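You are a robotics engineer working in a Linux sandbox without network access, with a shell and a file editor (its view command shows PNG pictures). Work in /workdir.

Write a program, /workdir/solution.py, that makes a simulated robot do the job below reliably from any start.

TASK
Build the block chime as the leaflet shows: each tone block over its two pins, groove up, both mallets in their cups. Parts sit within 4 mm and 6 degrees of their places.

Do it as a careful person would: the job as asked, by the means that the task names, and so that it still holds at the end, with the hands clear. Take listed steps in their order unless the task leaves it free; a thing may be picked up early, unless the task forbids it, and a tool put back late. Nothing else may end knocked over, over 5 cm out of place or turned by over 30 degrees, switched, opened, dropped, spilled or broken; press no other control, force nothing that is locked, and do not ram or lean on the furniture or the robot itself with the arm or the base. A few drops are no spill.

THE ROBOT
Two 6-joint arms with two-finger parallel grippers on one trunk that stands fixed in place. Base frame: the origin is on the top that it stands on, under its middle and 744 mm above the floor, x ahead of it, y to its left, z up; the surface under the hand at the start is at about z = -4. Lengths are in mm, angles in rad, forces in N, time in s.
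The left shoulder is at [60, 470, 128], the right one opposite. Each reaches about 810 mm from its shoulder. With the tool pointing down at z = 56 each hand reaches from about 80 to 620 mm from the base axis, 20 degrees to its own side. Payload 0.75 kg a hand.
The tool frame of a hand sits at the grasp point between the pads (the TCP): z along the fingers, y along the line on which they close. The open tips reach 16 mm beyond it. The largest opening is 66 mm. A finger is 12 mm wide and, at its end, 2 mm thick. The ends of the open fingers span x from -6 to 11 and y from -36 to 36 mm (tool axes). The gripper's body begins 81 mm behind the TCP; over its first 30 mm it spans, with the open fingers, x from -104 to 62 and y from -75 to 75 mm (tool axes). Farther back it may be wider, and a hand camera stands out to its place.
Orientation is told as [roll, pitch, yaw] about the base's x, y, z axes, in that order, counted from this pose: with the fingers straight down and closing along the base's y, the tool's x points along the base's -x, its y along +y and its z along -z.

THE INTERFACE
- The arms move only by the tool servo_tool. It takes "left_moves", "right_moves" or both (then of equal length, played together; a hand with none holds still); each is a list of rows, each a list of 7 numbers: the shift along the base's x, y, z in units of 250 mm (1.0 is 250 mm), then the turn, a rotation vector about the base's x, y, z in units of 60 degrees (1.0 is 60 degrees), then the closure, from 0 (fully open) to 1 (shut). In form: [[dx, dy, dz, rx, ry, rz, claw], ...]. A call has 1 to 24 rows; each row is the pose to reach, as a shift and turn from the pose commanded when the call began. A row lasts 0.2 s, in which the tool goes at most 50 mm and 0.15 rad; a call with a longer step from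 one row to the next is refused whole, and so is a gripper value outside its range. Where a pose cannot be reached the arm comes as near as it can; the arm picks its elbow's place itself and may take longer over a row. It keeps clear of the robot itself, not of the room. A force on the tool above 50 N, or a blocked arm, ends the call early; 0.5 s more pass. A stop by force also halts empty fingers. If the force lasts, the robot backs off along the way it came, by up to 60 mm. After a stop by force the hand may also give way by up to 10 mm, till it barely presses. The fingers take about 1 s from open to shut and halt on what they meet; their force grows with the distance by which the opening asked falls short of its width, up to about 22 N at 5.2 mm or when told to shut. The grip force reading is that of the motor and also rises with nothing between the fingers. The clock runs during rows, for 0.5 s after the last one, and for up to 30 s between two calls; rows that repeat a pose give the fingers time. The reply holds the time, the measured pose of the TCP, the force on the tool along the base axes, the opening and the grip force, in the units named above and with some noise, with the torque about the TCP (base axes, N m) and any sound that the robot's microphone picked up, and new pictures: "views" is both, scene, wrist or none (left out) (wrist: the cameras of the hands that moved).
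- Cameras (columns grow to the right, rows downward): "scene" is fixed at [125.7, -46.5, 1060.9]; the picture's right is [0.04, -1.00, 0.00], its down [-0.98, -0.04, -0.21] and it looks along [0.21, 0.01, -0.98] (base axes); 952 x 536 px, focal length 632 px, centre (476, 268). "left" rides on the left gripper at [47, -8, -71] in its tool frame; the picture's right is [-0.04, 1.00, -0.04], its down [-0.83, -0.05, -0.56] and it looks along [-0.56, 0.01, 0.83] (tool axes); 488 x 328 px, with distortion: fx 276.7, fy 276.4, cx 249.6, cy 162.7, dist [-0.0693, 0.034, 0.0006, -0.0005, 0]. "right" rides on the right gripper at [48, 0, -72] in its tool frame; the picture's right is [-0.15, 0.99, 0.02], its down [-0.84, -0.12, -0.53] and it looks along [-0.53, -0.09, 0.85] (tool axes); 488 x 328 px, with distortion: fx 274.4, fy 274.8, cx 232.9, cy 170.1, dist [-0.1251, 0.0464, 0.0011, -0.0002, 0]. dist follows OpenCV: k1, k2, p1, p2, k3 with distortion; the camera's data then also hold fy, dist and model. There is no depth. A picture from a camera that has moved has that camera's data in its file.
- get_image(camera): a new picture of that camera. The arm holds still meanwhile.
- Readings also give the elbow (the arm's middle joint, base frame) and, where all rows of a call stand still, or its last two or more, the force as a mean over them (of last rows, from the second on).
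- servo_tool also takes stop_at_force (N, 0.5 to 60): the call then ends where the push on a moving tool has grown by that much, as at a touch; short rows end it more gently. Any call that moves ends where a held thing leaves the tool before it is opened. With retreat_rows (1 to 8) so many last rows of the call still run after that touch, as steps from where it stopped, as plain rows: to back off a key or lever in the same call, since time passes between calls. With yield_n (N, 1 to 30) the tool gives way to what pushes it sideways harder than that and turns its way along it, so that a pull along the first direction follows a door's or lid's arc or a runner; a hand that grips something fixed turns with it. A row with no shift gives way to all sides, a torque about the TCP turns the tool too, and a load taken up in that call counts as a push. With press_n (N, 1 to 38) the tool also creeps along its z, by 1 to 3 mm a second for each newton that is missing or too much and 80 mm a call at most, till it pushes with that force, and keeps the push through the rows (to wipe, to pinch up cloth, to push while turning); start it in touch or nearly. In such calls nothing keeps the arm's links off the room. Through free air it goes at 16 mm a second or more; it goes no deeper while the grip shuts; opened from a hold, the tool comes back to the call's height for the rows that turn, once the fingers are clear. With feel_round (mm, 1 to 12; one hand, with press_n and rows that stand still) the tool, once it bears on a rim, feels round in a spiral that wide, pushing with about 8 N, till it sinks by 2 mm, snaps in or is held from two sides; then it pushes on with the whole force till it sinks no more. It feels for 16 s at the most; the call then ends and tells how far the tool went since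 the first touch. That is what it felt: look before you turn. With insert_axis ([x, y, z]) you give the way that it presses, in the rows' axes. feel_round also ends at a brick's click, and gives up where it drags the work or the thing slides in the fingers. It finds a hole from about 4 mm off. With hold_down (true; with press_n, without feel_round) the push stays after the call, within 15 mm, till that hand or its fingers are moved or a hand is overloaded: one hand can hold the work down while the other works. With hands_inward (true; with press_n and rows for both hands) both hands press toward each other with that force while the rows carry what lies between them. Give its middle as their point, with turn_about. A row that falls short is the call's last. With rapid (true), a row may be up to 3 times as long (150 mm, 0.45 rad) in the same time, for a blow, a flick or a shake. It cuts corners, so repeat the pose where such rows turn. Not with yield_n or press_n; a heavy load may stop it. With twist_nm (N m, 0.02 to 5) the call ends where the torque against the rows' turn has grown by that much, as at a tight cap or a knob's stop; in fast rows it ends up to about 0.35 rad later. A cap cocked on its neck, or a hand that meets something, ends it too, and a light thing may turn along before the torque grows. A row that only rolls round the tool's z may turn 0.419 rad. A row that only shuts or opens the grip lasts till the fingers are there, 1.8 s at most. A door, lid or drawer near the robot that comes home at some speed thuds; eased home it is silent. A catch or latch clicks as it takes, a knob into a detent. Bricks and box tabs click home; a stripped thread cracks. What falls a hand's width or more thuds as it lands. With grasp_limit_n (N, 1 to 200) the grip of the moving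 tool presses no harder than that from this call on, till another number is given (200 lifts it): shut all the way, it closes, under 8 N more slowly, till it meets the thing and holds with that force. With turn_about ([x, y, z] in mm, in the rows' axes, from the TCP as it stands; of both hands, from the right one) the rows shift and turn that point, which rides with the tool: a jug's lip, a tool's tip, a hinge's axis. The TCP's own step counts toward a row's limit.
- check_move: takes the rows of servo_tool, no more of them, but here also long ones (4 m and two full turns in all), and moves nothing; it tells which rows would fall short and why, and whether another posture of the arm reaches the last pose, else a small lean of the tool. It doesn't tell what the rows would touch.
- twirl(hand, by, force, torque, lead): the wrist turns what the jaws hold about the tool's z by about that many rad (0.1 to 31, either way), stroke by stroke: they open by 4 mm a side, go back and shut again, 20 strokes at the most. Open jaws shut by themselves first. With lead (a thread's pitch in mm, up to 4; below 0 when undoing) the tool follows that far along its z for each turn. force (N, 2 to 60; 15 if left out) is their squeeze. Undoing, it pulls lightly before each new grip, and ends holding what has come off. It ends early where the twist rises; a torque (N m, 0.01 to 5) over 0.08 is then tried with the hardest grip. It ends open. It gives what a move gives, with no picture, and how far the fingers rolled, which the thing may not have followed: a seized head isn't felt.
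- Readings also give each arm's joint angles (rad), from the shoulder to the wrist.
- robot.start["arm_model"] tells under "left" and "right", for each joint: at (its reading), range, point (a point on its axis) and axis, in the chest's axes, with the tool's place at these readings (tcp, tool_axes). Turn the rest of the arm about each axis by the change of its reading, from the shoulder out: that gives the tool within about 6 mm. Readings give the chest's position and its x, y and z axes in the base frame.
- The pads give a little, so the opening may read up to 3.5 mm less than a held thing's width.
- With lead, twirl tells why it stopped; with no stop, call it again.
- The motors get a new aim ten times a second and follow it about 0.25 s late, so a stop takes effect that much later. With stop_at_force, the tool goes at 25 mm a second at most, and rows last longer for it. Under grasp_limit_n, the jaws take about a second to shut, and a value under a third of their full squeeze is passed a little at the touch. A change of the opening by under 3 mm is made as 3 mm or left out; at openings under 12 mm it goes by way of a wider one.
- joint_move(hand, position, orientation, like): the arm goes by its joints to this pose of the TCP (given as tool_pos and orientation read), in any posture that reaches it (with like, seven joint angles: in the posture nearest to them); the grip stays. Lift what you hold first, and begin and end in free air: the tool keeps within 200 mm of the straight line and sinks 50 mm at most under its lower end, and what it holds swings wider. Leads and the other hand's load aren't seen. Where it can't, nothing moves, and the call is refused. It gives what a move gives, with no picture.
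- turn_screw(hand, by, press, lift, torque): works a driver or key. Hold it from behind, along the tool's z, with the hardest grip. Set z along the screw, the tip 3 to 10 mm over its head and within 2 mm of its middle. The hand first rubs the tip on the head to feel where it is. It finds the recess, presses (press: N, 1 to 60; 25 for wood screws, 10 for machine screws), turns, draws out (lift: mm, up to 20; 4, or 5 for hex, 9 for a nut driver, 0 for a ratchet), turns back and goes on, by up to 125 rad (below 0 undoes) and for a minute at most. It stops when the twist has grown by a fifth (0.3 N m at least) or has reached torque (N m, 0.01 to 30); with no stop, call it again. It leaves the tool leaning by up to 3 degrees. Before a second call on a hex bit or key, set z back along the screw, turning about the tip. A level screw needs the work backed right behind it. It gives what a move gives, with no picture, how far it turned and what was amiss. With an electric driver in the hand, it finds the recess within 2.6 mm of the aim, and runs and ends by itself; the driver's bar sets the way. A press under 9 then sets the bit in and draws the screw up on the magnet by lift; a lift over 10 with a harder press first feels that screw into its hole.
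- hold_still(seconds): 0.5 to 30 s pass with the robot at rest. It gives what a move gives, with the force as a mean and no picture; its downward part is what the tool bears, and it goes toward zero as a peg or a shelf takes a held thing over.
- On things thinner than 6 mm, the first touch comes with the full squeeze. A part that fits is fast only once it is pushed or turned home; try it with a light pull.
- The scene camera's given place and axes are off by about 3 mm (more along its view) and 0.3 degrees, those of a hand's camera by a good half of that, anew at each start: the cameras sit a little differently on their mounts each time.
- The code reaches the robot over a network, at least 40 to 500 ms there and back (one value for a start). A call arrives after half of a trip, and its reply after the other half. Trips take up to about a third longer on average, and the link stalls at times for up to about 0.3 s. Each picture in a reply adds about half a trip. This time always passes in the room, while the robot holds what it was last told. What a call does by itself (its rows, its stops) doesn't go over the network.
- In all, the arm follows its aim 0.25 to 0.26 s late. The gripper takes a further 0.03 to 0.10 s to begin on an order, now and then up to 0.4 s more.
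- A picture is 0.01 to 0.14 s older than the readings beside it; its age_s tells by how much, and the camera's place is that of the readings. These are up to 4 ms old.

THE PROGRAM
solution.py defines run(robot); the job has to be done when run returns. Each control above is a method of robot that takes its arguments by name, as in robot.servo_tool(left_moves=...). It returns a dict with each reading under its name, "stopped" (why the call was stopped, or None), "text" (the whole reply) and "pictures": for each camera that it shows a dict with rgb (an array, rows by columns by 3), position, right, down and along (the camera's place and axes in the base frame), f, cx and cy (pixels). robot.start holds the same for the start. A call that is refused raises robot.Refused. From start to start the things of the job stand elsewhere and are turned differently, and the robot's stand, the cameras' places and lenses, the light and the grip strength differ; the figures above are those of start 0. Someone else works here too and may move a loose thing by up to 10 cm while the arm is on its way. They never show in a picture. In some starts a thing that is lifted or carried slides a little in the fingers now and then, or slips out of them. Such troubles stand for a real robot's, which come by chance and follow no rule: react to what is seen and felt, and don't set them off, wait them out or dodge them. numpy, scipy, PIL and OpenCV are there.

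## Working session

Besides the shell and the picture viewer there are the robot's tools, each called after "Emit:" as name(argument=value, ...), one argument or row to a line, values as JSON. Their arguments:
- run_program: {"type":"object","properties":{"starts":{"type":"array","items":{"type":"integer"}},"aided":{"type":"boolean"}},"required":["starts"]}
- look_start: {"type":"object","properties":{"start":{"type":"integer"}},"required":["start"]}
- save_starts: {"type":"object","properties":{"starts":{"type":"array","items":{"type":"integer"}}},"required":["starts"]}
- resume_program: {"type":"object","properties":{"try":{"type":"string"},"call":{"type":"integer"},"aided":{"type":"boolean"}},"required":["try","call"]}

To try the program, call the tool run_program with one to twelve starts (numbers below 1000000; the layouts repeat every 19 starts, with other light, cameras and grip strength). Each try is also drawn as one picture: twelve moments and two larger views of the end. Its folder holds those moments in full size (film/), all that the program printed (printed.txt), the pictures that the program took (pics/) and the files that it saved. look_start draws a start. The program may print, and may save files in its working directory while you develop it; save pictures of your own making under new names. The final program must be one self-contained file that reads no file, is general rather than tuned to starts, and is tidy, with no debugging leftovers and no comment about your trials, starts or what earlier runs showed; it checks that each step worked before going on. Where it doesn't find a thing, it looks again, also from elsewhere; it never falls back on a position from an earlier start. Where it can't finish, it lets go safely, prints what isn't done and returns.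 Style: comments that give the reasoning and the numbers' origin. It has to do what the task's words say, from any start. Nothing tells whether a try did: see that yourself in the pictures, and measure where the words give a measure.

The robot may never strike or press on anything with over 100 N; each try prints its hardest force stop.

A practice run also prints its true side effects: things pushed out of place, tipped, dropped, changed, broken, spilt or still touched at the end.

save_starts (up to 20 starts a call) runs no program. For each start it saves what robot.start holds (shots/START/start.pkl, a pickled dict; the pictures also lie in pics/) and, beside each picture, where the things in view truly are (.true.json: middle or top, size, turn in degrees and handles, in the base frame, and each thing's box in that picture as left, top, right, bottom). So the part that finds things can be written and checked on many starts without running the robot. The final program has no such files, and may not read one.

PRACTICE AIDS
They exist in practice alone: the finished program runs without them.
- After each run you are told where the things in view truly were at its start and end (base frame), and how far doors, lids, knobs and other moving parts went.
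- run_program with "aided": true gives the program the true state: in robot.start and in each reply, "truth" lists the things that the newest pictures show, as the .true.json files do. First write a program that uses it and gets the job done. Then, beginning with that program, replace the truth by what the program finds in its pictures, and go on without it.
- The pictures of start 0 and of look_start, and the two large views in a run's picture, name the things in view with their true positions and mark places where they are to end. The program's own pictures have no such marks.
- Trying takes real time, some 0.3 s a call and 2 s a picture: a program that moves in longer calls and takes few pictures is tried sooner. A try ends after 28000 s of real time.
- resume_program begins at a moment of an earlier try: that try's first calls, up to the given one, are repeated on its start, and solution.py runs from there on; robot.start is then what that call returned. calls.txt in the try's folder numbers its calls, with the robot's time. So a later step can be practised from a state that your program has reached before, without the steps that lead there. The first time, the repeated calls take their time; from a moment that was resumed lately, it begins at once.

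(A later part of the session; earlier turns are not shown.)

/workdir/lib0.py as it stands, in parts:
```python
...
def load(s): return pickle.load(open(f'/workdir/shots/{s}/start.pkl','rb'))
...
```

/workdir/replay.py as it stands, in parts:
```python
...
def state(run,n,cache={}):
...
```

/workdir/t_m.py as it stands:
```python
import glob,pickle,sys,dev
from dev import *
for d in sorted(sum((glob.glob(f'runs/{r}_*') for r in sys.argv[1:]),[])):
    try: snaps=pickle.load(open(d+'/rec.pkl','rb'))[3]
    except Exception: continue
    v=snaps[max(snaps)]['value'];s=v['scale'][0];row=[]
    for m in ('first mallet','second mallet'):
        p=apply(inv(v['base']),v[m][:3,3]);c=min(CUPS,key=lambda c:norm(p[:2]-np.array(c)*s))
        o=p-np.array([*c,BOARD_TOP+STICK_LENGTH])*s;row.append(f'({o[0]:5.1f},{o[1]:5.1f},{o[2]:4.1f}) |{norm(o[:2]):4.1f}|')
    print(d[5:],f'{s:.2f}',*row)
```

Emit:
run_program(
  starts=[228,230,231,232,233,234,235,236,237],
)

```text
start 228: the program ran to its end; ended at 1096 s after 774 calls; force stops 0; side effects: none; picture: runs/032_start228/film.png
truly, at the start (base frame, mm): chime base middle [455.0, -114.0, 19.0], turned -85.0 degrees; pinned rail middle [233.0, -146.0, 18.0], turned -82.0 degrees; pinned rail middle [284.0, -23.0, 18.0], turned -92.0 degrees; red grooved tone block middle [487.0, -335.0, 5.0], turned -151.0 degrees; orange grooved tone block middle [188.0, 158.0, 5.0], turned -165.0 degrees; yellow grooved tone block middle [433.0, -438.0, 5.0], turned 0.0 degrees; green grooved tone block middle [427.0, 88.0, 5.0], turned 0.0 degrees; blue grooved tone block middle [75.0, -317.0, 5.0], turned 141.0 degrees; purple grooved tone block middle [558.0, 210.0, 5.0], turned -17.0 degrees; mallet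 middle [287.0, -331.0, 72.0], turned -84.0 degrees; mallet middle [291.0, -399.0, 72.0], turned -84.0 degrees; slim dark foil packet middle [245.0, 303.0, 6.0], turned 6.0 degrees; slim copper foil packet middle [414.0, 320.0, 6.0], turned 6.0 degrees; slim silver foil packet middle [237.0, 383.0, 6.0], turned 6.0 degrees; slim copper foil packet middle [406.0, 399.0, 6.0], turned 6.0 degrees; leaflet middle [659.0, -94.0, 120.0], turned -84.0 degrees
truly, at the end (base frame, mm): chime base middle [454.0, -114.0, 19.0], turned -85.0 degrees; pinned rail middle [396.0, -104.0, 35.0], turned -78.0 degrees; pinned rail middle [510.0, -93.0, 35.0], turned -93.0 degrees; red grooved tone block middle [444.0, 4.0, 44.0], turned -175.0 degrees; orange grooved tone block middle [448.0, -36.0, 44.0], turned 5.0 degrees; yellow grooved tone block middle [451.0, -78.0, 44.0], turned 5.0 degrees; green grooved tone block middle [454.0, -120.0, 44.0], turned 5.0 degrees; blue grooved tone block middle [457.0, -161.0, 44.0], turned -174.0 degrees; purple grooved tone block middle [460.0, -201.0, 44.0], turned 6.0 degrees; mallet middle [495.0, -248.0, 84.0], turned -108.0 degrees; mallet middle [434.0, -251.0, 83.0], turned -85.0 degrees; short divider middle [314.0, -645.0, 16.0], turned -84.0 degrees; short divider middle [348.0, -641.0, 16.0], turned -84.0 degrees; short divider middle [382.0, -638.0, 16.0], turned -84.0 degrees; press base middle [374.0, 572.0, 94.0], turned -84.0 degrees; press beam middle [260.0, 561.0, 7.0], turned -84.0 degrees
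The chime is built.
[774] END calls 774 pics 148 real s 1018.26 cpu 143.55

start 230: the program ran to its end; ended at 706 s after 462 calls; force stops 0; side effects: none; picture: runs/032_start230/film.png
truly, at the start (base frame, mm): chime base middle [400.0, -217.0, 15.0], turned -89.0 degrees; pinned rail middle [184.0, -137.0, 15.0], turned 90.0 degrees; pinned rail middle [80.0, -181.0, 15.0], turned 82.0 degrees; red grooved tone block middle [481.0, -403.0, 3.0], turned -2.0 degrees; orange grooved tone block middle [247.0, -109.0, 3.0], turned -73.0 degrees; yellow grooved tone block middle [427.0, -516.0, 3.0], turned -113.0 degrees; green grooved tone block middle [378.0, -3.0, 3.0], turned -7.0 degrees; blue grooved tone block middle [214.0, -321.0, 3.0], turned 47.0 degrees; purple grooved tone block middle [353.0, 78.0, 3.0], turned 0.0 degrees; mallet middle [253.0, -439.0, 64.0], turned -87.0 degrees; mallet middle [254.0, -501.0, 64.0], turned -87.0 degrees; press base middle [382.0, 461.0, 93.0], turned -87.0 degrees; leaflet middle [600.0, 472.0, 134.0], turned -87.0 degrees; press beam middle [267.0, 456.0, 6.0], turned -87.0 degrees; slim copper foil packet middle [406.0, 287.0, 4.0], turned 3.0 degrees; white collar middle [189.0, 422.0, 2.0], turned -87.0 degrees
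truly, at the end (base frame, mm): chime base middle [400.0, -217.0, 15.0], turned -89.0 degrees; pinned rail middle [348.0, -203.0, 30.0], turned 98.0 degrees; pinned rail middle [452.0, -202.0, 30.0], turned 83.0 degrees; red grooved tone block middle [399.0, -108.0, 38.0], turned 0.0 degrees; orange grooved tone block middle [399.0, -147.0, 38.0], turned -179.0 degrees; yellow grooved tone block middle [401.0, -184.0, 38.0], turned -179.0 degrees; green grooved tone block middle [400.0, -222.0, 38.0], turned 1.0 degrees; blue grooved tone block middle [401.0, -260.0, 38.0], turned 1.0 degrees; purple grooved tone block middle [400.0, -297.0, 38.0], turned -179.0 degrees; mallet middle [370.0, -342.0, 74.0], turned -88.0 degrees; mallet middle [430.0, -341.0, 74.0], turned -67.0 degrees; short divider middle [298.0, -749.0, 15.0], turned -87.0 degrees; short divider middle [263.0, -751.0, 15.0], turned -87.0 degrees; short divider middle [333.0, -748.0, 15.0], turned -87.0 degrees; long divider middle [368.0, -746.0, 15.0], turned -87.0 degrees; press base middle [382.0, 461.0, 93.0], turned -87.0 degrees
The chime is built.
[462] END calls 462 pics 112 real s 632.76 cpu 76.44

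start 231: the program ran to its end; ended at 1032 s after 634 calls; force stops 0; side effects: none; picture: runs/032_start231/film.png
truly, at the start (base frame, mm): chime base middle [368.0, -117.0, 21.0], turned -89.0 degrees; pinned rail middle [212.0, -86.0, 21.0], turned -89.0 degrees; pinned rail middle [95.0, -198.0, 21.0], turned -73.0 degrees; red grooved tone block middle [391.0, -315.0, 8.0], turned -2.0 degrees; orange grooved tone block middle [454.0, 168.0, 8.0], turned 39.0 degrees; yellow grooved tone block middle [317.0, -509.0, 8.0], turned 26.0 degrees; green grooved tone block middle [501.0, -14.0, 8.0], turned 96.0 degrees; blue grooved tone block middle [432.0, -407.0, 8.0], turned 6.0 degrees; purple grooved tone block middle [259.0, 108.0, 8.0], turned 28.0 degrees; mallet middle [249.0, -336.0, 75.0], turned -89.0 degrees; mallet middle [250.0, -403.0, 75.0], turned -89.0 degrees; leaflet middle [638.0, -127.0, 134.0], turned -89.0 degrees; slim copper foil packet middle [427.0, 304.0, 9.0], turned 1.0 degrees; slim dark foil packet middle [257.0, 302.0, 9.0], turned 1.0 degrees; slim copper foil packet middle [426.0, 384.0, 9.0], turned 1.0 degrees; slim silver foil packet middle [256.0, 382.0, 9.0], turned 1.0 degrees
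truly, at the end (base frame, mm): chime base middle [368.0, -117.0, 21.0], turned -89.0 degrees; pinned rail middle [425.0, -100.0, 37.0], turned -96.0 degrees; pinned rail middle [310.0, -103.0, 37.0], turned -82.0 degrees; red grooved tone block middle [366.0, 2.0, 46.0], turned -179.0 degrees; orange grooved tone block middle [367.0, -38.0, 46.0], turned -179.0 degrees; yellow grooved tone block middle [367.0, -81.0, 46.0], turned 1.0 degrees; green grooved tone block middle [368.0, -122.0, 46.0], turned 2.0 degrees; blue grooved tone block middle [369.0, -164.0, 46.0], turned 1.0 degrees; purple grooved tone block middle [370.0, -206.0, 46.0], turned 1.0 degrees; mallet middle [402.0, -253.0, 86.0], turned -89.0 degrees; mallet middle [339.0, -255.0, 86.0], turned -89.0 degrees; short divider middle [282.0, -648.0, 19.0], turned -89.0 degrees; short divider middle [247.0, -648.0, 19.0], turned -89.0 degrees; short divider middle [317.0, -647.0, 19.0], turned -89.0 degrees; long divider middle [352.0, -647.0, 19.0], turned -89.0 degrees; press beam middle [293.0, 557.0, 10.0], turned -89.0 degrees
The chime is built.
[634] END calls 634 pics 136 real s 920.71 cpu 107.45

start 232: the program ran to its end; ended at 715 s after 589 calls; force stops 0; side effects: none; picture: runs/032_start232/film.png
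truly, at the start (base frame, mm): chime base middle [423.0, -117.0, 13.0], turned -89.0 degrees; pinned rail middle [124.0, -122.0, 13.0], turned -148.0 degrees; pinned rail middle [183.0, -259.0, 13.0], turned -169.0 degrees; red grooved tone block middle [558.0, -445.0, 0.0], turned 123.0 degrees; orange grooved tone block middle [203.0, 15.0, 0.0], turned 15.0 degrees; yellow grooved tone block middle [231.0, -508.0, 0.0], turned -45.0 degrees; green grooved tone block middle [371.0, 114.0, 0.0], turned -9.0 degrees; blue grooved tone block middle [373.0, -419.0, 0.0], turned -24.0 degrees; purple grooved tone block middle [509.0, 149.0, 0.0], turned 107.0 degrees; mallet middle [252.0, -340.0, 64.0], turned -88.0 degrees; mallet middle [254.0, -402.0, 64.0], turned -88.0 degrees; slim copper foil packet middle [418.0, 308.0, 2.0], turned 2.0 degrees; slim dark foil packet middle [248.0, 301.0, 2.0], turned 2.0 degrees; leaflet middle [638.0, -119.0, 117.0], turned -88.0 degrees; slim copper foil packet middle [415.0, 388.0, 2.0], turned 2.0 degrees; slim silver foil packet middle [245.0, 381.0, 2.0], turned 2.0 degrees
truly, at the end (base frame, mm): chime base middle [423.0, -117.0, 13.0], turned -89.0 degrees; pinned rail middle [476.0, -102.0, 28.0], turned -96.0 degrees; pinned rail middle [368.0, -104.0, 28.0], turned -82.0 degrees; red grooved tone block middle [419.0, -5.0, 37.0], turned -179.0 degrees; orange grooved tone block middle [420.0, -45.0, 37.0], turned 1.0 degrees; yellow grooved tone block middle [420.0, -84.0, 37.0], turned 1.0 degrees; green grooved tone block middle [422.0, -123.0, 37.0], turned 1.0 degrees; blue grooved tone block middle [423.0, -162.0, 37.0], turned 1.0 degrees; purple grooved tone block middle [425.0, -200.0, 37.0],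 turned -179.0 degrees; mallet middle [455.0, -246.0, 74.0], turned -87.0 degrees; mallet middle [395.0, -247.0, 74.0], turned -88.0 degrees; short divider middle [262.0, -649.0, 11.0], turned -88.0 degrees; short divider middle [296.0, -648.0, 11.0], turned -88.0 degrees; short divider middle [330.0, -646.0, 11.0], turned -88.0 degrees; long divider middle [364.0, -645.0, 11.0], turned -88.0 degrees; press beam middle [278.0, 558.0, 3.0], turned -88.0 degrees
The chime is built.
[589] END calls 589 pics 131 real s 713.81 cpu 84.09

start 233: the program ran to its end; ended at 741 s after 548 calls; force stops 0; side effects: none; picture: runs/032_start233/film.png
truly, at the start (base frame, mm): chime base middle [446.0, -269.0, 21.0], turned -87.0 degrees; pinned rail middle [176.0, -258.0, 20.0], turned -64.0 degrees; pinned rail middle [279.0, -195.0, 20.0], turned -80.0 degrees; red grooved tone block middle [288.0, -552.0, 7.0], turned -170.0 degrees; orange grooved tone block middle [484.0, 47.0, 7.0], turned 0.0 degrees; yellow grooved tone block middle [503.0, -537.0, 7.0], turned -2.0 degrees; green grooved tone block middle [466.0, -36.0, 7.0], turned -6.0 degrees; blue grooved tone block middle [438.0, -476.0, 7.0], turned 9.0 degrees; purple grooved tone block middle [377.0, 116.0, 7.0], turned 180.0 degrees; mallet middle [306.0, -432.0, 76.0], turned -83.0 degrees; mallet middle [314.0, -501.0, 76.0], turned -83.0 degrees; press base middle [374.0, 474.0, 95.0], turned -83.0 degrees; leaflet middle [591.0, 499.0, 122.0], turned -83.0 degrees; slim copper foil packet middle [409.0, 301.0, 7.0], turned 7.0 degrees; slim silver foil packet middle [240.0, 282.0, 7.0], turned 7.0 degrees; slim copper foil packet middle [418.0, 222.0, 7.0], turned 7.0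 degrees
truly, at the end (base frame, mm): chime base middle [446.0, -269.0, 21.0], turned -87.0 degrees; pinned rail middle [386.0, -256.0, 37.0], turned -80.0 degrees; pinned rail middle [505.0, -249.0, 37.0], turned -94.0 degrees; red grooved tone block middle [440.0, -143.0, 46.0], turned 3.0 degrees; orange grooved tone block middle [442.0, -188.0, 46.0], turned 3.0 degrees; yellow grooved tone block middle [444.0, -231.0, 46.0], turned 3.0 degrees; green grooved tone block middle [446.0, -274.0, 46.0], turned -177.0 degrees; blue grooved tone block middle [448.0, -317.0, 46.0], turned 3.0 degrees; purple grooved tone block middle [453.0, -360.0, 46.0], turned -177.0 degrees; mallet middle [424.0, -411.0, 88.0], turned -82.0 degrees; mallet middle [486.0, -408.0, 88.0], turned -83.0 degrees; short divider middle [335.0, -744.0, 17.0], turned -83.0 degrees; short divider middle [370.0, -740.0, 17.0], turned -83.0 degrees; press base middle [374.0, 474.0, 95.0], turned -83.0 degrees; short divider middle [405.0, -736.0, 17.0], turned -83.0 degrees; long divider middle [440.0, -732.0, 17.0], turned -83.0 degrees
The chime is built.
[548] END calls 548 pics 123 real s 681.30 cpu 81.47

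start 234: the program ran to its end; ended at 733 s after 587 calls; force stops 0; side effects: none; picture: runs/032_start234/film.png
truly, at the start (base frame, mm): chime base middle [424.0, -135.0, 13.0], turned -89.0 degrees; pinned rail middle [267.0, -124.0, 12.0], turned -75.0 degrees; pinned rail middle [140.0, -162.0, 12.0], turned -86.0 degrees; red grooved tone block middle [355.0, -386.0, 0.0], turned -104.0 degrees; orange grooved tone block middle [405.0, 145.0, 0.0], turned -147.0 degrees; yellow grooved tone block middle [501.0, -512.0, 0.0], turned 165.0 degrees; green grooved tone block middle [258.0, 74.0, 0.0], turned 49.0 degrees; blue grooved tone block middle [508.0, -384.0, 0.0], turned -72.0 degrees; purple grooved tone block middle [576.0, 202.0, 0.0], turned 34.0 degrees; mallet middle [283.0, -346.0, 60.0], turned -85.0 degrees; mallet middle [285.0, -407.0, 60.0], turned -86.0 degrees; slim dark foil packet middle [252.0, 292.0, 2.0], turned 4.0 degrees; slim copper foil packet middle [421.0, 306.0, 2.0], turned 4.0 degrees; leaflet middle [653.0, -86.0, 130.0], turned -85.0 degrees; slim silver foil packet middle [245.0, 372.0, 2.0], turned 4.0 degrees; slim copper foil packet middle [415.0, 386.0, 2.0], turned 4.0 degrees
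truly, at the end (base frame, mm): chime base middle [424.0, -135.0, 13.0], turned -89.0 degrees; pinned rail middle [373.0, -122.0, 27.0], turned -83.0 degrees; pinned rail middle [475.0, -122.0, 27.0], turned -97.0 degrees; red grooved tone block middle [422.0, -30.0, 35.0], turned 0.0 degrees; orange grooved tone block middle [424.0, -65.0, 35.0], turned 0.0 degrees; yellow grooved tone block middle [424.0, -104.0, 35.0], turned -180.0 degrees; green grooved tone block middle [423.0, -142.0, 35.0], turned 0.0 degrees; blue grooved tone block middle [423.0, -179.0, 35.0], turned 0.0 degrees; purple grooved tone block middle [423.0, -216.0, 35.0], turned 0.0 degrees; mallet middle [453.0, -257.0, 71.0], turned -85.0 degrees; mallet middle [398.0, -257.0, 71.0], turned -85.0 degrees; short divider middle [304.0, -656.0, 12.0], turned -86.0 degrees; short divider middle [337.0, -654.0, 12.0], turned -86.0 degrees; short divider middle [371.0, -651.0, 12.0], turned -86.0 degrees; press beam middle [272.0, 550.0, 4.0], turned -86.0 degrees; press base middle [386.0, 559.0, 91.0], turned -86.0 degrees
The chime is built.
[587] END calls 587 pics 131 real s 709.12 cpu 87.08

start 235: the program ran to its end; ended at 821 s after 643 calls; force stops 1, the hardest at 58 N; side effects: none; picture: runs/032_start235/film.png
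truly, at the start (base frame, mm): chime base middle [382.0, -141.0, 21.0], turned -90.0 degrees; pinned rail middle [238.0, -164.0, 20.0], turned -102.0 degrees; pinned rail middle [115.0, -223.0, 20.0], turned 84.0 degrees; red grooved tone block middle [395.0, -391.0, 8.0], turned -7.0 degrees; orange grooved tone block middle [277.0, 210.0, 8.0], turned -179.0 degrees; yellow grooved tone block middle [310.0, -531.0, 8.0], turned -173.0 degrees; green grooved tone block middle [422.0, 138.0, 8.0], turned -175.0 degrees; blue grooved tone block middle [481.0, -522.0, 8.0], turned 46.0 degrees; purple grooved tone block middle [158.0, 42.0, 8.0], turned 47.0 degrees; mallet middle [233.0, -366.0, 73.0], turned -91.0 degrees; mallet middle [230.0, -434.0, 73.0], turned -89.0 degrees; slim copper foil packet middle [435.0, 266.0, 9.0], turned -1.0 degrees; slim dark foil packet middle [265.0, 270.0, 9.0], turned -1.0 degrees; leaflet middle [621.0, -111.0, 124.0], turned -88.0 degrees; slim copper foil packet middle [437.0, 346.0, 9.0], turned -1.0 degrees; slim silver foil packet middle [267.0, 350.0, 9.0], turned -1.0 degrees
truly, at the end (base frame, mm): chime base middle [382.0, -141.0, 21.0], turned -90.0 degrees; pinned rail middle [327.0, -127.0, 36.0], turned -83.0 degrees; pinned rail middle [437.0, -126.0, 36.0], turned 83.0 degrees; red grooved tone block middle [381.0, -27.0, 45.0], turned 0.0 degrees; orange grooved tone block middle [382.0, -67.0, 45.0], turned 0.0 degrees; yellow grooved tone block middle [381.0, -107.0, 45.0], turned -180.0 degrees; green grooved tone block middle [381.0, -146.0, 45.0], turned 0.0 degrees; blue grooved tone block middle [381.0, -187.0, 45.0], turned 0.0 degrees; purple grooved tone block middle [381.0, -227.0, 45.0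], turned 0.0 degrees; mallet middle [411.0, -273.0, 84.0], turned -90.0 degrees; mallet middle [349.0, -273.0, 84.0], turned -31.0 degrees; short divider middle [291.0, -681.0, 19.0], turned -91.0 degrees; short divider middle [256.0, -680.0, 19.0], turned -91.0 degrees; long divider middle [325.0, -682.0, 19.0], turned -91.0 degrees; short divider middle [221.0, -680.0, 19.0], turned -91.0 degrees; long divider middle [360.0, -683.0, 19.0], turned -91.0 degrees
The chime is built.
[643] END calls 643 pics 146 real s 794.13 cpu 104.77

start 236: the program ran to its end; ended at 885 s after 659 calls; force stops 0; side effects: none; picture: runs/032_start236/film.png
truly, at the start (base frame, mm): chime base middle [400.0, -119.0, 17.0], turned -89.0 degrees; pinned rail middle [103.0, -235.0, 16.0], turned 104.0 degrees; pinned rail middle [232.0, -88.0, 16.0], turned -106.0 degrees; red grooved tone block middle [353.0, -321.0, 4.0], turned 0.0 degrees; orange grooved tone block middle [240.0, 83.0, 4.0], turned 173.0 degrees; yellow grooved tone block middle [401.0, -505.0, 4.0], turned 58.0 degrees; green grooved tone block middle [393.0, 86.0, 4.0], turned 2.0 degrees; blue grooved tone block middle [363.0, -398.0, 4.0], turned -179.0 degrees; purple grooved tone block middle [545.0, 181.0, 4.0], turned -92.0 degrees; mallet middle [248.0, -346.0, 65.0], turned -90.0 degrees; mallet middle [245.0, -408.0, 65.0], turned -90.0 degrees; slim dark foil packet middle [266.0, 292.0, 7.0], turned 0.0 degrees; slim copper foil packet middle [436.0, 292.0, 7.0], turned 0.0 degrees; slim silver foil packet middle [266.0, 372.0, 7.0], turned 0.0 degrees; slim copper foil packet middle [436.0, 372.0, 7.0], turned 0.0 degrees; leaflet middle [611.0, -195.0, 131.0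], turned -91.0 degrees
truly, at the end (base frame, mm): chime base middle [399.0, -119.0, 17.0], turned -89.0 degrees; pinned rail middle [347.0, -107.0, 31.0], turned 98.0 degrees; pinned rail middle [450.0, -104.0, 31.0], turned -97.0 degrees; red grooved tone block middle [399.0, -11.0, 39.0], turned 1.0 degrees; orange grooved tone block middle [400.0, -49.0, 39.0], turned -179.0 degrees; yellow grooved tone block middle [398.0, -87.0, 39.0], turned 1.0 degrees; green grooved tone block middle [399.0, -124.0, 39.0], turned -179.0 degrees; blue grooved tone block middle [399.0, -161.0, 39.0], turned -179.0 degrees; purple grooved tone block middle [399.0, -201.0, 39.0], turned -179.0 degrees; mallet middle [428.0, -242.0, 75.0], turned -89.0 degrees; mallet middle [372.0, -242.0, 75.0], turned -90.0 degrees; short divider middle [276.0, -658.0, 17.0], turned -90.0 degrees; short divider middle [312.0, -658.0, 17.0], turned -90.0 degrees; short divider middle [241.0, -658.0, 17.0], turned -90.0 degrees; long divider middle [347.0, -658.0, 17.0], turned -90.0 degrees; long divider middle [383.0, -658.0, 17.0], turned -90.0 degrees
The chime is built.
[659] END calls 659 pics 149 real s 819.71 cpu 96.55

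start 237: the program ran to its end; ended at 833 s after 657 calls; force stops 0; side effects: none; picture: runs/032_start237/film.png
truly, at the start (base frame, mm): chime base middle [378.0, -102.0, 22.0], turned 100.0 degrees; pinned rail middle [173.0, 4.0, 22.0], turned 89.0 degrees; pinned rail middle [106.0, -196.0, 22.0], turned 104.0 degrees; red grooved tone block middle [392.0, -312.0, 8.0], turned 2.0 degrees; orange grooved tone block middle [388.0, 163.0, 8.0], turned 5.0 degrees; yellow grooved tone block middle [349.0, -488.0, 8.0], turned -22.0 degrees; green grooved tone block middle [417.0, 118.0, 8.0], turned -171.0 degrees; blue grooved tone block middle [462.0, -387.0, 8.0], turned -170.0 degrees; purple grooved tone block middle [563.0, 219.0, 8.0], turned -7.0 degrees; mallet middle [267.0, -316.0, 77.0], turned -85.0 degrees; mallet middle [273.0, -385.0, 77.0], turned -85.0 degrees; slim copper foil packet middle [398.0, 335.0, 9.0], turned 5.0 degrees; slim dark foil packet middle [229.0, 320.0, 9.0], turned 5.0 degrees; leaflet middle [635.0, -65.0, 135.0], turned -86.0 degrees; slim copper foil packet middle [391.0, 414.0, 9.0], turned 5.0 degrees; slim silver foil packet middle [222.0, 399.0, 9.0], turned 5.0 degrees
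truly, at the end (base frame, mm): chime base middle [378.0, -102.0, 22.0], turned 100.0 degrees; pinned rail middle [439.0, -108.0, 39.0], turned 107.0 degrees; pinned rail middle [322.0, -127.0, 39.0], turned 93.0 degrees; red grooved tone block middle [399.0, -223.0, 48.0], turned 10.0 degrees; orange grooved tone block middle [390.0, -182.0, 48.0], turned -171.0 degrees; yellow grooved tone block middle [383.0, -140.0, 48.0], turned 9.0 degrees; green grooved tone block middle [376.0, -96.0, 48.0], turned 10.0 degrees; blue grooved tone block middle [369.0, -54.0, 48.0], turned -171.0 degrees; purple grooved tone block middle [361.0, -11.0, 48.0], turned 9.0 degrees; mallet middle [325.0, 31.0, 89.0], turned -6.0 degrees; mallet middle [384.0, 40.0, 89.0], turned -154.0 degrees; short divider middle [286.0, -629.0, 19.0], turned -85.0 degrees; short divider middle [321.0, -626.0, 19.0], turned -85.0 degrees; short divider middle [356.0, -623.0, 19.0], turned -85.0 degrees; press base middle [361.0, 587.0, 97.0], turned -85.0 degrees; long divider middle [392.0, -620.0, 19.0], turned -85.0 degrees
The chime is built.
[657] END calls 657 pics 139 real s 802.35 cpu 95.18
```

```bash
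cd /workdir && export OMP_NUM_THREADS=1 && cp -r src old/src_032; N=12 ./rep 032; python t_m.py 032; cat rep; ls runs/032_start235
```

```text
== 032_start228 11 placed; The chime is built.
[188] SETBACK the left arm stopped in row 11 (left hand): the held thing left the tool; the commanded pose is 
[659] MISSED second mallet False
[679] PLACED second mallet (505.6,-244.3,144.6 y0.2 t0.1) [ 7.45 2.49 -1.46] False
[679] SETBACK the second mallet is not seen in its place
[703] MISSED second mallet False
[748] MISSED first mallet False
== 032_start230 10 placed; The chime is built.
== 032_start231 10 placed; The chime is built.
[155] SETBACK the right arm stopped in row 15 (right hand): the held thing left the tool; the commanded pose i
[184] TURN red block right 0.30 (200.0,-60.0,0.0 y90.0 t0.0)
[393] SETBACK the right arm stopped in row 3 (right hand): the held thing left the tool; the commanded pose is
== 032_start232 11 placed; The chime is built.
[509] PLACED second mallet (464.1,-241.3,136.6 y-0.0 t0.1) [ 8.05 2.93 -1.42] False
[509] SETBACK the second mallet is not seen in its place
== 032_start233 10 placed; The chime is built.
== 032_start234 10 placed; The chime is built.
[95] MISSED first rail False
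== 032_start235 12 placed; The chime is built.
[64] SETBACK the first rail is not seen in the fingers
[72] SETBACK the right arm stopped in row 2 (right hand): the force on the tool passed its limit at 58 N (the 
[561] PLACED second mallet (358.8,-268.2,140.3 y40.2 t0.2) [ 5.99 4.3 -0.94] False
[561] SETBACK the second mallet is not seen in its place
[599] PLACED second mallet (359.5,-269.1,140.2 y60.0 t0.2) [ 6.58 3.33 -1.06] False
[599] SETBACK the second mallet is not seen in its place
== 032_start236 12 placed; The chime is built.
[159] MISSED red block False
[503] PLACED second mallet (432.1,-233.4,131.2 y-0.1 t0.4) [ 3.47 5.23 -2.07] False
[503] SETBACK the second mallet is not seen in its place
[577] PLACED first mallet (379.0,-239.5,131.9 y-0.1 t0.1) [ 7.27 0.61 -1.21] False
[577] SETBACK the first mallet is not seen in its place
[616] SETBACK the first mallet is not seen clearly enough to take it
== 032_start237 11 placed; The chime is built.
[517] MISSED first mallet False
[525] MISSED first mallet False
[531] MISSED first mallet True
032_start228 1.04 ( -0.4,  0.5,-0.6) | 0.6| (  1.8, -2.6,-1.8) | 3.1|
032_start230 0.94 (  0.4,  2.2,-0.5) | 2.2| (  1.3, -5.4,-0.0) | 5.6|
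032_start231 1.04 (  0.5, -1.1, 0.3) | 1.2| ( -0.2,  3.1,-2.0) | 3.2|
032_start232 0.98 (  0.1,  0.7,-0.7) | 0.7| (  0.5,  3.8,-1.8) | 3.8|
032_start233 1.08 (  0.0,  2.0,-2.6) | 2.0| (  0.0,  3.8,-1.6) | 3.8|
032_start234 0.93 ( -0.9,  2.5,-0.3) | 2.7| ( -0.1,  0.2,-1.3) | 0.2|
032_start235 1.00 ( -0.8,  3.2,-3.0) | 3.3| (  1.4, -3.5, 0.3) | 3.8|
032_start236 0.94 (  0.2, -0.8,-0.3) | 0.9| ( -1.1,  3.1,-3.3) | 3.3|
032_start237 1.08 ( -3.6,  1.3,-2.6) | 3.8| ( -0.1, -5.5,-2.0) | 5.5|
#!/bin/bash
# rep RUN : the notable lines of each try
for d in /workdir/runs/$1_start*; do echo "== ${d##*/} $(grep -c PLACED $d/log.txt) placed; $(head -1 $d/printed.txt | cut -c1-150)"; grep -E "SETBACK|MISSED|CRASH|pushed|False$|Error|TURN|${2:-zzzz}" $d/log.txt | tr -s ' ' | cut -c1-110 | head -${N:-14}; done
calls.txt
film
film.png
log.txt
pics
printed.txt
rec.pkl
solution.py
```

```bash
cd /workdir && export OMP_NUM_THREADS=1 && W=260 ./lg 032:235 40 100; grep -n "SETBACK the right" runs/032_start235/log.txt; ls runs/032_start235/pics | head -40 | tr '\n' ' '
```

```text
[42] look right bas:18/18 1ra:130/137 2ra:54/56 red:114/114 pur:19/20 1ma:28/28 2ma:27/28
[43] travel right (262.3,-342.6,215.0 y32.2 t0.0) room 18.00 ends 30.00 30.00 3 217.38
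[45] look right bas:141/144 2ra:69/69 red:44/44 blu:62/62 1ma:14/14
[45] cand yellow block 0.34 (386.7,-388.1,-0.0 y173.1 t0.0) s 1.003 48/48
[45] cand yellow block 0.32 (312.3,-529.8,-0.0 y6.7 t0.0) s 1.003 53/53
[45] cand yellow block 0.31 (390.8,-270.0,0.0 y5.5 t0.0) s 1.003 8/78![0.57, 0.26]
[45] cand yellow block 0.31 (452.5,-61.5,-0.0 y84.4 t0.0) s 1.003 23/86![0.18, 0.11]
[45] cand yellow block 0.30 (407.5,-272.7,0.0 y34.4 t0.0) s 1.003 7/98![0.11, 0.19]
[46] travel right (234.4,-511.3,215.0 y-13.4 t0.0) room 18.00 ends 30.00 30.00 3 215.75
[48] look right bas:18/18 red:23/23 blu:119/119 2ma:22/22
[48] cand yellow block 0.51 (312.4,-530.0,0.0 y6.7 t0.0) s 1.003 96/96
[48] PICK first rail right (116.2,-222.7,-0.0 y84.5 t0.0) cost 0.15 grasp (0.0,0.0,20.0 y0.0 t0.0) open 34.05
[49] travel right (111.4,-272.5,140.0 y84.5 t0.0) room 18.00 ends 30.00 30.00 3 216.91
[52] look right bas:10/10 1ra:141/141 2ra:41/41 pur:119/120
[53] travel right (116.1,-222.8,52.0 y84.5 t0.0) room 16.55 ends 30.00 28.55 1 52.01
[55] look right 1ra:103/103 2ra:44/44
[56] move (116.0,-222.8,40.1 y84.5 t0.0) left [-0.54 1.57 0.57 0.29 -0.29 0.32] F [0.7 0.1 3.4]
[57] move (116.0,-222.8,40.1 y84.5 t0.0) left [-0.37 -1.67 -0.67 -0.16 0.22 0.02] F [ 1. 0.6 -2.3]
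[58] move (116.0,-222.8,40.1 y84.5 t0.0) left [ 1.3 0.56 0.64 -0.03 -0.14 -0.09] F [ 1.3 4.4 -0.9]
[59] move (116.0,-222.8,40.1 y84.5 t0.0) left [ 0.82 0.55 0.74 -0. 0.09 -0.15] F [-1.4 -4.3 0.4]
[60] move T (116.0,-222.8,27.1 y84.5 t0.0) left [-0.45 0. -0.4 0.21 -0.07 0.13] F [-0.4 -0.2 3.4]
[61] move T (116.0,-222.8,20.1 y84.5 t0.0) left [-0.52 -0.47 -0.93 0.26 -0.08 0.12] F [1.3 0.5 2.8]
[62] gap 18.90 20.05
[63] move (116.0,-222.8,44.1 y84.5 t0.0) left [-0.03 0.24 0.7 -0.03 -0.13 0.2 ] F [ 0.5 0.6 -3.7]
[64] in hand? 7/87![0.33]
[64] in hand: 22/76!
[64] SETBACK the first rail is not seen in the fingers
[67] travel right (116.2,-222.6,60.5 y84.4 t0.2) room 18.00 ends 30.00 30.00 1 60.52
[69] in hand? 5/25!
[69] in hand: 6/19!
[70] move (116.2,-222.6,40.5 y84.4 t0.2) left [-0.31 0.33 -0.2 -0.13 -0.12 -0.2 ] F [-0.1 1.3 2.1]
[71] move T (116.2,-222.6,32.5 y84.4 t0.2) left [-0.08 0.35 -2.43 -0.13 -0.13 -0.09] F [-0.9 -3.4 16.9]
[72] SETBACK the right arm stopped in row 2 (right hand): the force on the tool passed its limit at 58 N (the readings are from after the stop); the commanded pose is now the measured one
[74] move (115.9,-223.0,85.1 y84.5 t0.1) left [-0.2 0.89 2.42 0.16 -0.1 0. ] F [-0.5 1.2 -3.8]
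[76] travel right (98.3,-301.1,215.0 y77.2 t0.0) room 18.00 ends 30.00 30.00 1 215.00
[78] look right bas:76/87 2ra:81/81 red:3/3 ora:24/28[0.87, 0.68] gre:16/19 pur:117/119 1ma:13/13
[78] cand first rail 0.72 (120.1,-224.0,0.0 y84.6 t0.0) s 1.002 150/150
[78] PICK first rail right (120.1,-224.0,0.0 y84.6 t0.0) cost 0.15 grasp (0.0,0.0,20.0 y0.0 t0.0) open 34.05
[79] travel right (115.4,-273.8,140.0 y84.6 t0.0) room 18.00 ends 30.00 30.00 1 140.02
[81] look right bas:11/11 2ra:46/46 gre:5/5 pur:119/120 1ra:135/135
[82] travel right (120.2,-224.0,52.0 y84.6 t0.0) room 16.47 ends 30.00 28.47 1 52.01
[84] look right 2ra:47/47 pur:5/5 1ra:102/102
[85] move (120.2,-224.0,40.1 y84.6 t0.0) left [ 0.78 1.84 0.52 0.07 -0.12 -0.08] F [0.6 1. 2.3]
[86] move (120.2,-224.0,40.1 y84.6 t0.0) left [ 0.59 0.44 0.63 0.3 -0.16 -0.08] F [-1.4 -3.9 0.1]
[87] move T (120.2,-224.0,27.1 y84.6 t0.0) left [ 0.06 -0.02 -0.65 -0.01 0.1 0.07] F [0.7 0.2 3.2]
[88] move T (120.2,-224.0,20.1 y84.6 t0.0) left [-0.01 0.11 -0.39 -0.02 0.09 0.18] F [-1. 0. 2.9]
[89] gap 18.90 20.05
[90] move (120.2,-224.0,44.1 y84.6 t0.0) left [-0.23 0.62 0.98 0.26 -0.03 -0.02] F [-0.2 0.5 -5.1]
[91] look 2ra:41/41 1ra:95/97 hold (0.1,0.3,-20.4 y0.0 t0.0) d [-0.48 0.13 0.25 -0.01 -0.19 -0.08]
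[92] travel right (425.5,-224.4,104.6 y82.7 t0.0) room 18.00 ends 30.00 30.00 3 104.59
[94] look bas:28/28 1ra:94/96 hold (0.0,0.4,-20.2 y0.0 t0.1) d [ 0.09 0.03 -0.11 -0.1 0.06 0.02]
[94] feet [-14.26 -99.52 49.22 -13.4 -99.63 48.23]
[95] travel right (438.1,-125.1,63.5 y82.8 t0.1) room 2.00 ends 30.00 14.00 3 98.18
[97] look bas:7/7 1ra:95/96 hold (0.0,0.3,-20.3 y0.0 t0.1) d [-0.02 -0. 0.03 0.02 -0. -0. ]
[97] feet [-0.91 0.77 9.31 -1.09 0.79 8.97]
[98] move (438.1,-125.2,52.5 y82.8 t0.1) left [ 0.18 -0.85 1.19 0.16 -0.1 -0.15] F [0.5 0.8 1.4]
[99] move (438.1,-125.2,52.5 y82.8 t0.1) left [ 0.47 0.07 0.38 -0.24 -0.09 0.08] F [ 7.4 7.3 -1.7]
[100] move (438.1,-125.2,52.5 y82.8 t0.1) left [ 0.47 0.07 0.48 -0.24 -0.09 0.08] F [-5. -3.5 -0.1]
76:[72] SETBACK the right arm stopped in row 2 (right hand): the force on the tool passed its limit at 58 N (the readings are from after the stop); the commanded pose is now the measured one
000_left.json 000_left.png 000_right.json 000_right.png 000_scene.json 000_scene.png 009_scene.json 009_scene.png 010_scene.json 010_scene.png 015_right.json 015_right.png 018_right.json 018_right.png 022_right.json 022_right.png 025_right.json 025_right.png 029_right.json 029_right.png 035_scene.json 035_scene.png 041_right.json 041_right.png 045_right.json 045_right.png 048_right.json 048_right.png 053_right.json 053_right.png 057_right.json 057_right.png 060_right.json 060_right.png 066_right.json 066_right.png 069_right.json 069_right.png 079_right.json 079_right.png 
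```

```bash
cd /workdir && cat src/c_arm.py
```

```text
# ---------------------------------------------------------------------------- the arms

FULL_OPENING = 66.0
FINGERTIP = 16.0        # beyond the tool's origin
# Friction: a first guess at how far a command must lead each joint before it moves, shoulder
# to wrist.  The second joint's grows with its load; this is with the wrist 500 mm out.
PLAY = np.array([1.2, 14.0, 6.0, 2.0, 2.5, 1.0]) * 1e-3
# The joints' ranges less a margin, in the angles of Arm.tool_at; the elbow stays a little bent.
LOWEST = np.array([-2.95, -1.5, 0.3, -2.95, 0.3, -2.95])
HIGHEST = np.array([2.95, 1.38, 2.85, 2.95, 2.1, 2.95])


class Arm:
    """One arm.  Its methods take and give the tool's real pose: the readings, corrected by
    the offsets of the joints and of the shoulder that the filter has learnt."""

    def __init__(self, robot, side, world):
        self.robot, self.side, self.world = robot, side, world
        model, chest = robot.start["arm_model"][side], np.array(robot.start["chest position"])
        self.shoulder, elbow, wrist = np.array(model["point"])[[1, 3, 5]] + chest
        tool = shift(*model["tcp"] + chest)
        tool[:3, :3] = np.array(model["tool_axes"]).T
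        self.links = norm(elbow - self.shoulder), norm(wrist - elbow), norm(tool[:3, 3] - wrist)
        self.reading = self.joints_for(tool)
        self.command = self.tool_at(self.reading)
        self.given_mount = inv(self.command) @ Picture(side, robot.start["pictures"][side]).pose

        self.keys = [(side, "joints"), (side, "shoulder"), (side, "mount")]
        world.set(self.keys[0], np.zeros(6), np.array([1, 1, 1, 3, 3, 3]) * DEG)
        world.set(self.keys[1], np.zeros(3), [3, 3, 3])
        world.set(self.keys[2], self.given_mount, spread(2.5, 0.2))
        world.arms[side] = self

        self.play, self.heading = PLAY, np.zeros(6)     # heading: each joint's last direction
        self.gap = self.opening = FULL_OPENING      # as read, and as asked for
        self.part = self.hold = None                # what it holds, and its pose in the tool
        self.source = self.width = None             # where that came from, and how wide it is
        self.force, self.calibrated = np.zeros(3), False

    def tool_at(self, joints):
        upper, fore, hand = self.links
        return (shift(*self.shoulder) @ turn(z=joints[0]) @ turn(y=joints[1]) @ shift(z=upper)
                @ turn(y=joints[2]) @ shift(z=fore)
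                @ turn(z=joints[3]) @ turn(y=joints[4]) @ turn(z=joints[5]) @ shift(z=hand))

    def joints_for(self, tool):
        """The inverse of tool_at, elbow up.  Out of reach, the elbow comes out straight."""
        upper, fore, hand = self.links
        wrist = tool[:3, 3] - hand * tool[:3, 2] - self.shoulder
        elbow = np.arccos(np.clip((wrist @ wrist - upper**2 - fore**2) / (2 * upper * fore), -1, 1))
        lift = (np.arctan2(norm(wrist[:2]), wrist[2])
                - np.arctan2(fore * np.sin(elbow), upper + fore * np.cos(elbow)))
        rest = (turn(z=bearing(wrist)) @ turn(y=lift + elbow)).T @ tool
        bend, roll = np.arccos(np.clip(rest[2, 2], -1, 1)), np.arctan2(rest[2, 1], -rest[2, 0])
        return np.array([bearing(wrist), lift, elbow, bearing(rest[:, 2]), bend, roll])

    def pose(self, reading=None, value=None):
        value = value or self.world.value
        joints = (self.reading if reading is None else reading) + value[self.side, "joints"]
        return shift(*value["stand"] + value[self.side, "shoulder"]) @ self.tool_at(joints)

    def reading_for(self, pose):
        value = self.world.value
        moved = shift(*-value["stand"] - value[self.side, "shoulder"]) @ pose
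        return self.joints_for(moved) - value[self.side, "joints"]

    def camera(self, given, value):
        reading = self.joints_for(given @ inv(self.given_mount))
        return self.pose(reading, value) @ value[self.side, "mount"]

    def reaches(self, pose):
        joints = self.reading_for(pose)
        return bool(((joints > LOWEST) & (joints < HIGHEST)).all())

    def drawn_in(self, pose, bend=0.29):
        """The pose, moved level towards the shoulder till the elbow is bent by so much and the
        wrist is off its stop."""
        inward = self.shoulder[:2] - pose[:2, 3]
        for _ in range(int((norm(inward) - 200) / 3)):
            joints = self.reading_for(pose)
            if joints[2] > bend and joints[4] < HIGHEST[4]:
                break
            pose = shift(*3 * inward / norm(inward)) @ pose
        return pose

    def swing(self, start, goal):
        """Poses from start to goal, a row apart.  They go round the shoulder and count the
        tool's yaw from the arm, so the wrist never winds through its stop."""
        def polar(pose):
            reach = pose[:3, 3] - self.shoulder
            local = turn(z=-bearing(reach)) @ pose @ DOWN
            tilt = tilt_to(local[:3, 2])
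            return np.r_[bearing(reach), norm(reach[:2]), reach[2], tilt[:2],
                         bearing((turn(*-tilt) @ local)[:, 0])]

        a, b = polar(start), polar(goal)
        change = abs(b - a)
        length = norm([change[0] * max(a[1], b[1]), *change[1:3]])
        angle = abs((b - a)[[0, 5]].sum()) + norm(change[3:5])
        count = int(max(length / 26, angle / 0.1)) + 1      # well inside a row's limits
        return [shift(*self.shoulder) @ turn(z=p[0]) @ shift(p[1], 0, p[2]) @ turn(*p[3:5])
                @ turn(z=p[5]) @ DOWN for p in np.linspace(a, b, count + 1)[1:]]

    def rows(self, commands):
        rows, spin = [], np.zeros(3)
        for pose in commands:
            step = offset(pose, self.command)
            # Past half a turn, keep counting the same way round.
            other_way = step[3:] * (1 - 2 * np.pi / max(norm(step[3:]), 1e-9))
            spin = min(step[3:], other_way, key=lambda option: norm(option - spin))
            rows.append(np.r_[step[:3] / 250, spin / (60 * DEG), 1 - self.opening / FULL_OPENING])
        return {self.side + "_moves": np.array(rows).tolist()}

    def send(self, commands):
        steps = [self.command]
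        for pose in commands:
            last, step = steps[-1], offset(pose, steps[-1])
            count = int(max(norm(step[:3]) / 48, norm(step[3:]) / 0.145)) + 1
            steps += [nudge(last, step * (i + 1) / count) for i in range(count)]
        for first in range(1, len(steps), 24):
            batch = steps[first:first + 24]
            reply = self.robot.servo_tool(**self.rows(batch))
            roll, pitch, yaw = reply[self.side + "_orientation"]
            tool = (shift(*reply[self.side + "_tool_pos"])
                    @ turn(z=yaw) @ turn(y=pitch) @ turn(x=roll) @ DOWN)
            self.reading, self.gap = self.joints_for(tool), reply[self.side + "_finger_gap"]
            self.command, self.force = batch[-1], np.array(reply[self.side + "_wrist_force"])
            if reply["stopped"] or "out of reach" in reply["text"]:     # the call ended early
                self.command, self.heading = tool, np.zeros(6)
                raise Setback(f"the {self.side} arm {reply['stopped'] or 'fell short'}")

    def follow(self, path, touching=False):
        """Move through these real poses, each joint commanded ahead by its play.  What the arm
        then falls short by in free air is sag, which the next moves make up for."""
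        commands, start, came = [], self.reading, self.heading
        at, load = start, np.ones(6)
        for pose in path:
            aim = self.reading_for(pose)
            self.heading = np.where(abs(aim - at) > 7e-4, np.sign(aim - at), self.heading)
            load[1] = np.sin(aim[1:3].cumsum()) @ self.links[:2] / 500
            commands.append(self.tool_at(aim + self.play * load * self.heading))
            at = aim
        self.send(commands + commands[-1:])     # the extra row lets it come to rest
        DBG.moves.append((self.side, touching, start, at, 0, self.heading, self.reading, DBG.ncall, self.joints_for(commands[-1]), self.play))  #DBG
        if not touching:
            sag = offset(self.tool_at(at), self.tool_at(self.reading))
            self.command = nudge(self.command, -0.7 * sag.clip(-spread(20, 3), spread(20, 3)))
            turned_back = (self.heading - came) / 2 * (abs(at - start).max() < 0.12)
            lag = (at - self.reading).clip(-0.02, 0.02) * turned_back
            self.play = (self.play + 0.1 * lag).clip(0.3 * PLAY, 2.5 * PLAY)

    def move(self, goal, touching=False):
        """A short, direct move.  Gives what is left of it."""
        self.follow(self.swing(self.pose(), goal), touching)
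        DBG.log('    move', 'T' if touching else '', DBG.P(goal @ DOWN), 'left', offset(goal, self.pose()) / spread(1, 1), 'F', self.force)  #DBG
        return offset(goal, self.pose())

    def lower(self, goal):
        """A short step down; false if something is in the way.  A stretched arm also falls
        short in free air, but then reads no more upward force than its friction, about 4 N."""
        short = -self.move(goal, touching=True)[2]
        if short > 4.5 and self.force[2] < 7:
            self.move(shift(z=-min(short - 2, 5)) @ goal, touching=True)
        return offset(goal, self.pose())[2] > -4.5

    def grip(self, opening):
        self.opening = min(opening, FULL_OPENING)
        self.send([self.command] * 2)

    def spread_fingers(self):
        """Let an empty hand open wide during its next move, for its camera's sake."""
        if not self.part:
            self.opening = FULL_OPENING

    def grips(self, width):
        """The pads give, so the gap reads up to 3.5 mm less than the width."""
        return -5 < self.gap - width < 3

    def allows(self, path):
        """Whether the robot would take the tool that way without fouling itself."""
        path = path[::-(len(path) // 24 + 1)][::-1]
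        reply = self.robot.check_move(**self.rows(self.tool_at(self.reading_for(p)) for p in path))
        if "would fall short" in reply["text"]: DBG.log('   check', reply['text'][:300])  #DBG
        return "would fall short" not in reply["text"]

    def can_descend_to(self, goal):
        above = self.drawn_in(shift(z=200 - goal[2, 3]) @ goal, 0.5)
        return self.allows([*map(self.drawn_in, self.swing(self.pose(), above)), goal])

    def boxes(self):
        """The room that the hand takes up."""
        sections, tool = finger_points(self.gap), self.pose()
        slices = [np.vstack(pair) for pair in zip(sections, sections[1:])]
        fingers = [((each.min(0) + each.max(0)) / 2, np.ptp(each, axis=0) / 2) for each in slices]
        return [(tool @ shift(*middle), np.array(half)) for middle, half in GRIPPER_BOXES + fingers]

    def picture(self):
        picture = Picture(self.side, self.robot.get_image(camera=self.side)["pictures"][self.side])
        picture.mask_fingers(self.world.value[self.side, "mount"], self.gap)
        self.reading = self.joints_for(picture.pose @ inv(self.given_mount))
        # The errors change a little with posture and load, so the offsets may drift.
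        self.world.loosen((self.side, "joints"), np.full(6, 0.01 * DEG))
        self.world.loosen((self.side, "shoulder"), np.full(3, 0.05))
        return picture


# -------------------------------------------------------------------------- clearances

def skin(middle, half, spacing=12):
    """Points on the surface of a box."""
    grid = np.array(list(itertools.product(
        *[np.linspace(-1, 1, int(2 * h / spacing) + 2) for h in half])))
    return middle + grid[abs(grid).max(1) == 1] * half


# The gripper behind its fingers, in the tool's frame: slide, motor, front and rear camera.
GRIPPER_BOXES = [((0, 0, -80), (30, 75, 18)), ((-4, 0, -150), (32, 38, 53)),
                 ((-70, 0, -117), (38, 23, 23)), ((54, 0, -80), (14, 15, 16))]
GRIPPER = np.vstack([skin(*box) for box in GRIPPER_BOXES])


def finger_points(gap):
    """Points on both fingers, as cross-sections from the tip upwards."""
    sections = np.hstack([finger(gap, side) for side in (-1, 1)])
    sections = np.hstack([sections, sections[:, [0, 1, 4, 5]] * (0, 1, 1)])
    return np.vstack([np.linspace(a, b, 4, endpoint=False) for a, b in zip(sections, sections[1:])])


def slipped(part, hold):
    """What may become of a hold.  A ball turns any way between the pads; a bar turns flat to
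    them, about their middle 8 mm beyond the tool's origin, and may then slide and swivel."""
    if part in MALLETS:
        return [nudge(hold, spread(0, (x, y, 0)))
                for x, y in itertools.product(range(-36, 37, 6), repeat=2)]
    across = hold[:3, abs(hold[1, :3]).argmax()]
    flat = turn(*np.cross(across, (0, across[1], 0))) @ shift(z=-8) @ hold
    return [shift(x, 0, z) @ turn(y=swivel * DEG) @ flat
            for x, z, swivel in itertools.product((0, -12, 12), (8, 16), range(-27, 28, 9))]


def clearance(points, boxes, limit=30.0):
    """The least distance of any point from any box; negative inside one."""
    least = limit
    low, high = points.min(0) - limit, points.max(0) + limit
    for pose, half in boxes:
        extent = abs(pose[:3, :3]) @ half
        if ((pose[:3, 3] + extent > low) & (pose[:3, 3] - extent < high)).all():
            beyond = abs((points - pose[:3, 3]) @ pose[:3, :3]) - half
            least = min(least, (norm(beyond.clip(0), axis=1) + beyond.max(1).clip(None, 0)).min())
    return least
```

```bash
cd /workdir && python -c "
import cv2,numpy as np
ims=[cv2.imread(f'runs/032_start235/pics/{n}_right.png') for n in ('057','060','066','069')]
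cv2.imwrite('v/m1.png',np.vstack([np.hstack(ims[:2]),np.hstack(ims[2:])]))"; sed -n 56,80p runs/032_start235/calls.txt | cut -c1-220
```

```text
56 131.1 s servo_tool
57 132.1 s servo_tool
58 133.1 s servo_tool
59 134.2 s servo_tool
60 135.2 s servo_tool
61 136.3 s servo_tool
62 137.5 s servo_tool
63 138.6 s servo_tool
64 138.7 s get_image
65 145.1 s servo_tool
66 146.1 s servo_tool
67 146.3 s check_move
68 147.5 s servo_tool
69 147.6 s get_image
70 153.6 s servo_tool
71 154.6 s servo_tool
72 155.8 s servo_tool
73 157.0 s servo_tool
74 158.2 s servo_tool
75 159.3 s servo_tool
76 159.4 s check_move
77 161.6 s servo_tool
78 161.8 s get_image
79 162.8 s check_move
80 164.6 s servo_tool
```

View /workdir/v/m1.png

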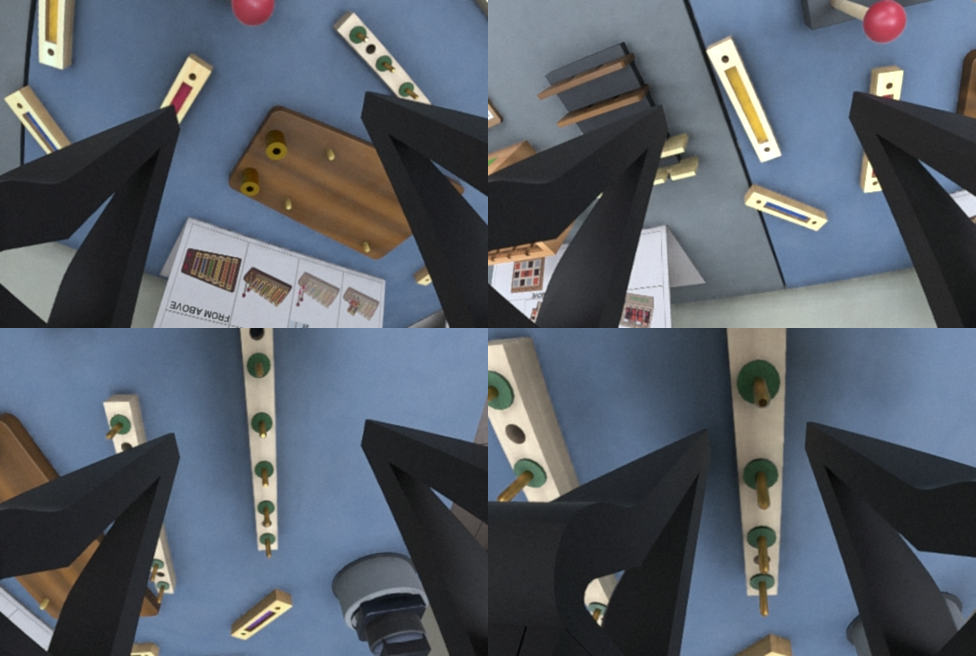

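```bash
cd /workdir && export OMP_NUM_THREADS=1 && python -c "
import cv2,numpy as np,replay,pickle
ims=[replay.state('032:235',n)[1].rgb[...,::-1] for n in (64,69,91)]
cv2.imwrite('v/m1.png',np.hstack(ims))
start,calls,moves,snaps=pickle.load(open('runs/032_start235/rec.pkl','rb'))
for i in range(60,75):
    c=calls[i];r=c[-1]
    if 'right_finger_gap' in r: print(i+1,c[0],r['right_finger_gap'],r['right_grasp_force'],r['right_wrist_force'],r['right_tool_pos'],r['stopped'])
"
```

```text
61 servo_tool 34.0 0.1 [1.3, 0.5, 2.8] [117.4, -225.4, 21.2] None
62 servo_tool 18.9 33.3 [1.2, -0.2, 3.5] [117.1, -225.6, 20.7] None
63 servo_tool 16.0 0.1 [0.5, 0.6, -3.7] [116.8, -226.2, 43.7] None
65 servo_tool 0.0 26.1 [0.7, -1.1, -0.4] [117.0, -225.3, 48.1] stopped in row 1 (right hand): the held thing left the tool; the commanded pose is now the measured one
66 servo_tool 0.0 25.5 [-0.2, -0.6, 0.6] [117.0, -225.3, 48.1] None
68 servo_tool 0.0 25.9 [1.1, -0.1, -4.8] [116.3, -226.9, 60.2] None
70 servo_tool 0.0 25.7 [-0.1, 1.3, 2.1] [117.3, -226.0, 41.0] None
71 servo_tool 0.0 25.5 [-0.9, -3.4, 16.9] [117.1, -226.0, 35.2] None
72 servo_tool 0.0 25.5 [-0.3, -1.5, 4.6] [117.0, -226.0, 35.2] stopped in row 2 (right hand): the force on the tool passed its limit at 58 N (the readings are from after the stop); the commanded pose is now the measured one
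73 servo_tool 8.0 0.1 [-1.0, -2.2, -0.3] [116.7, -226.1, 35.3] None
74 servo_tool 8.0 0.1 [-0.5, 1.2, -3.8] [116.7, -227.2, 83.1] None
75 servo_tool 8.0 0.0 [0.5, 1.1, -3.5] [116.7, -227.0, 83.5] None[ WARN:0@0.629] global loadsave.cpp:1063 imwrite_ Unsupported depth image for selected encoder is fallbacked to CV_8U.
```

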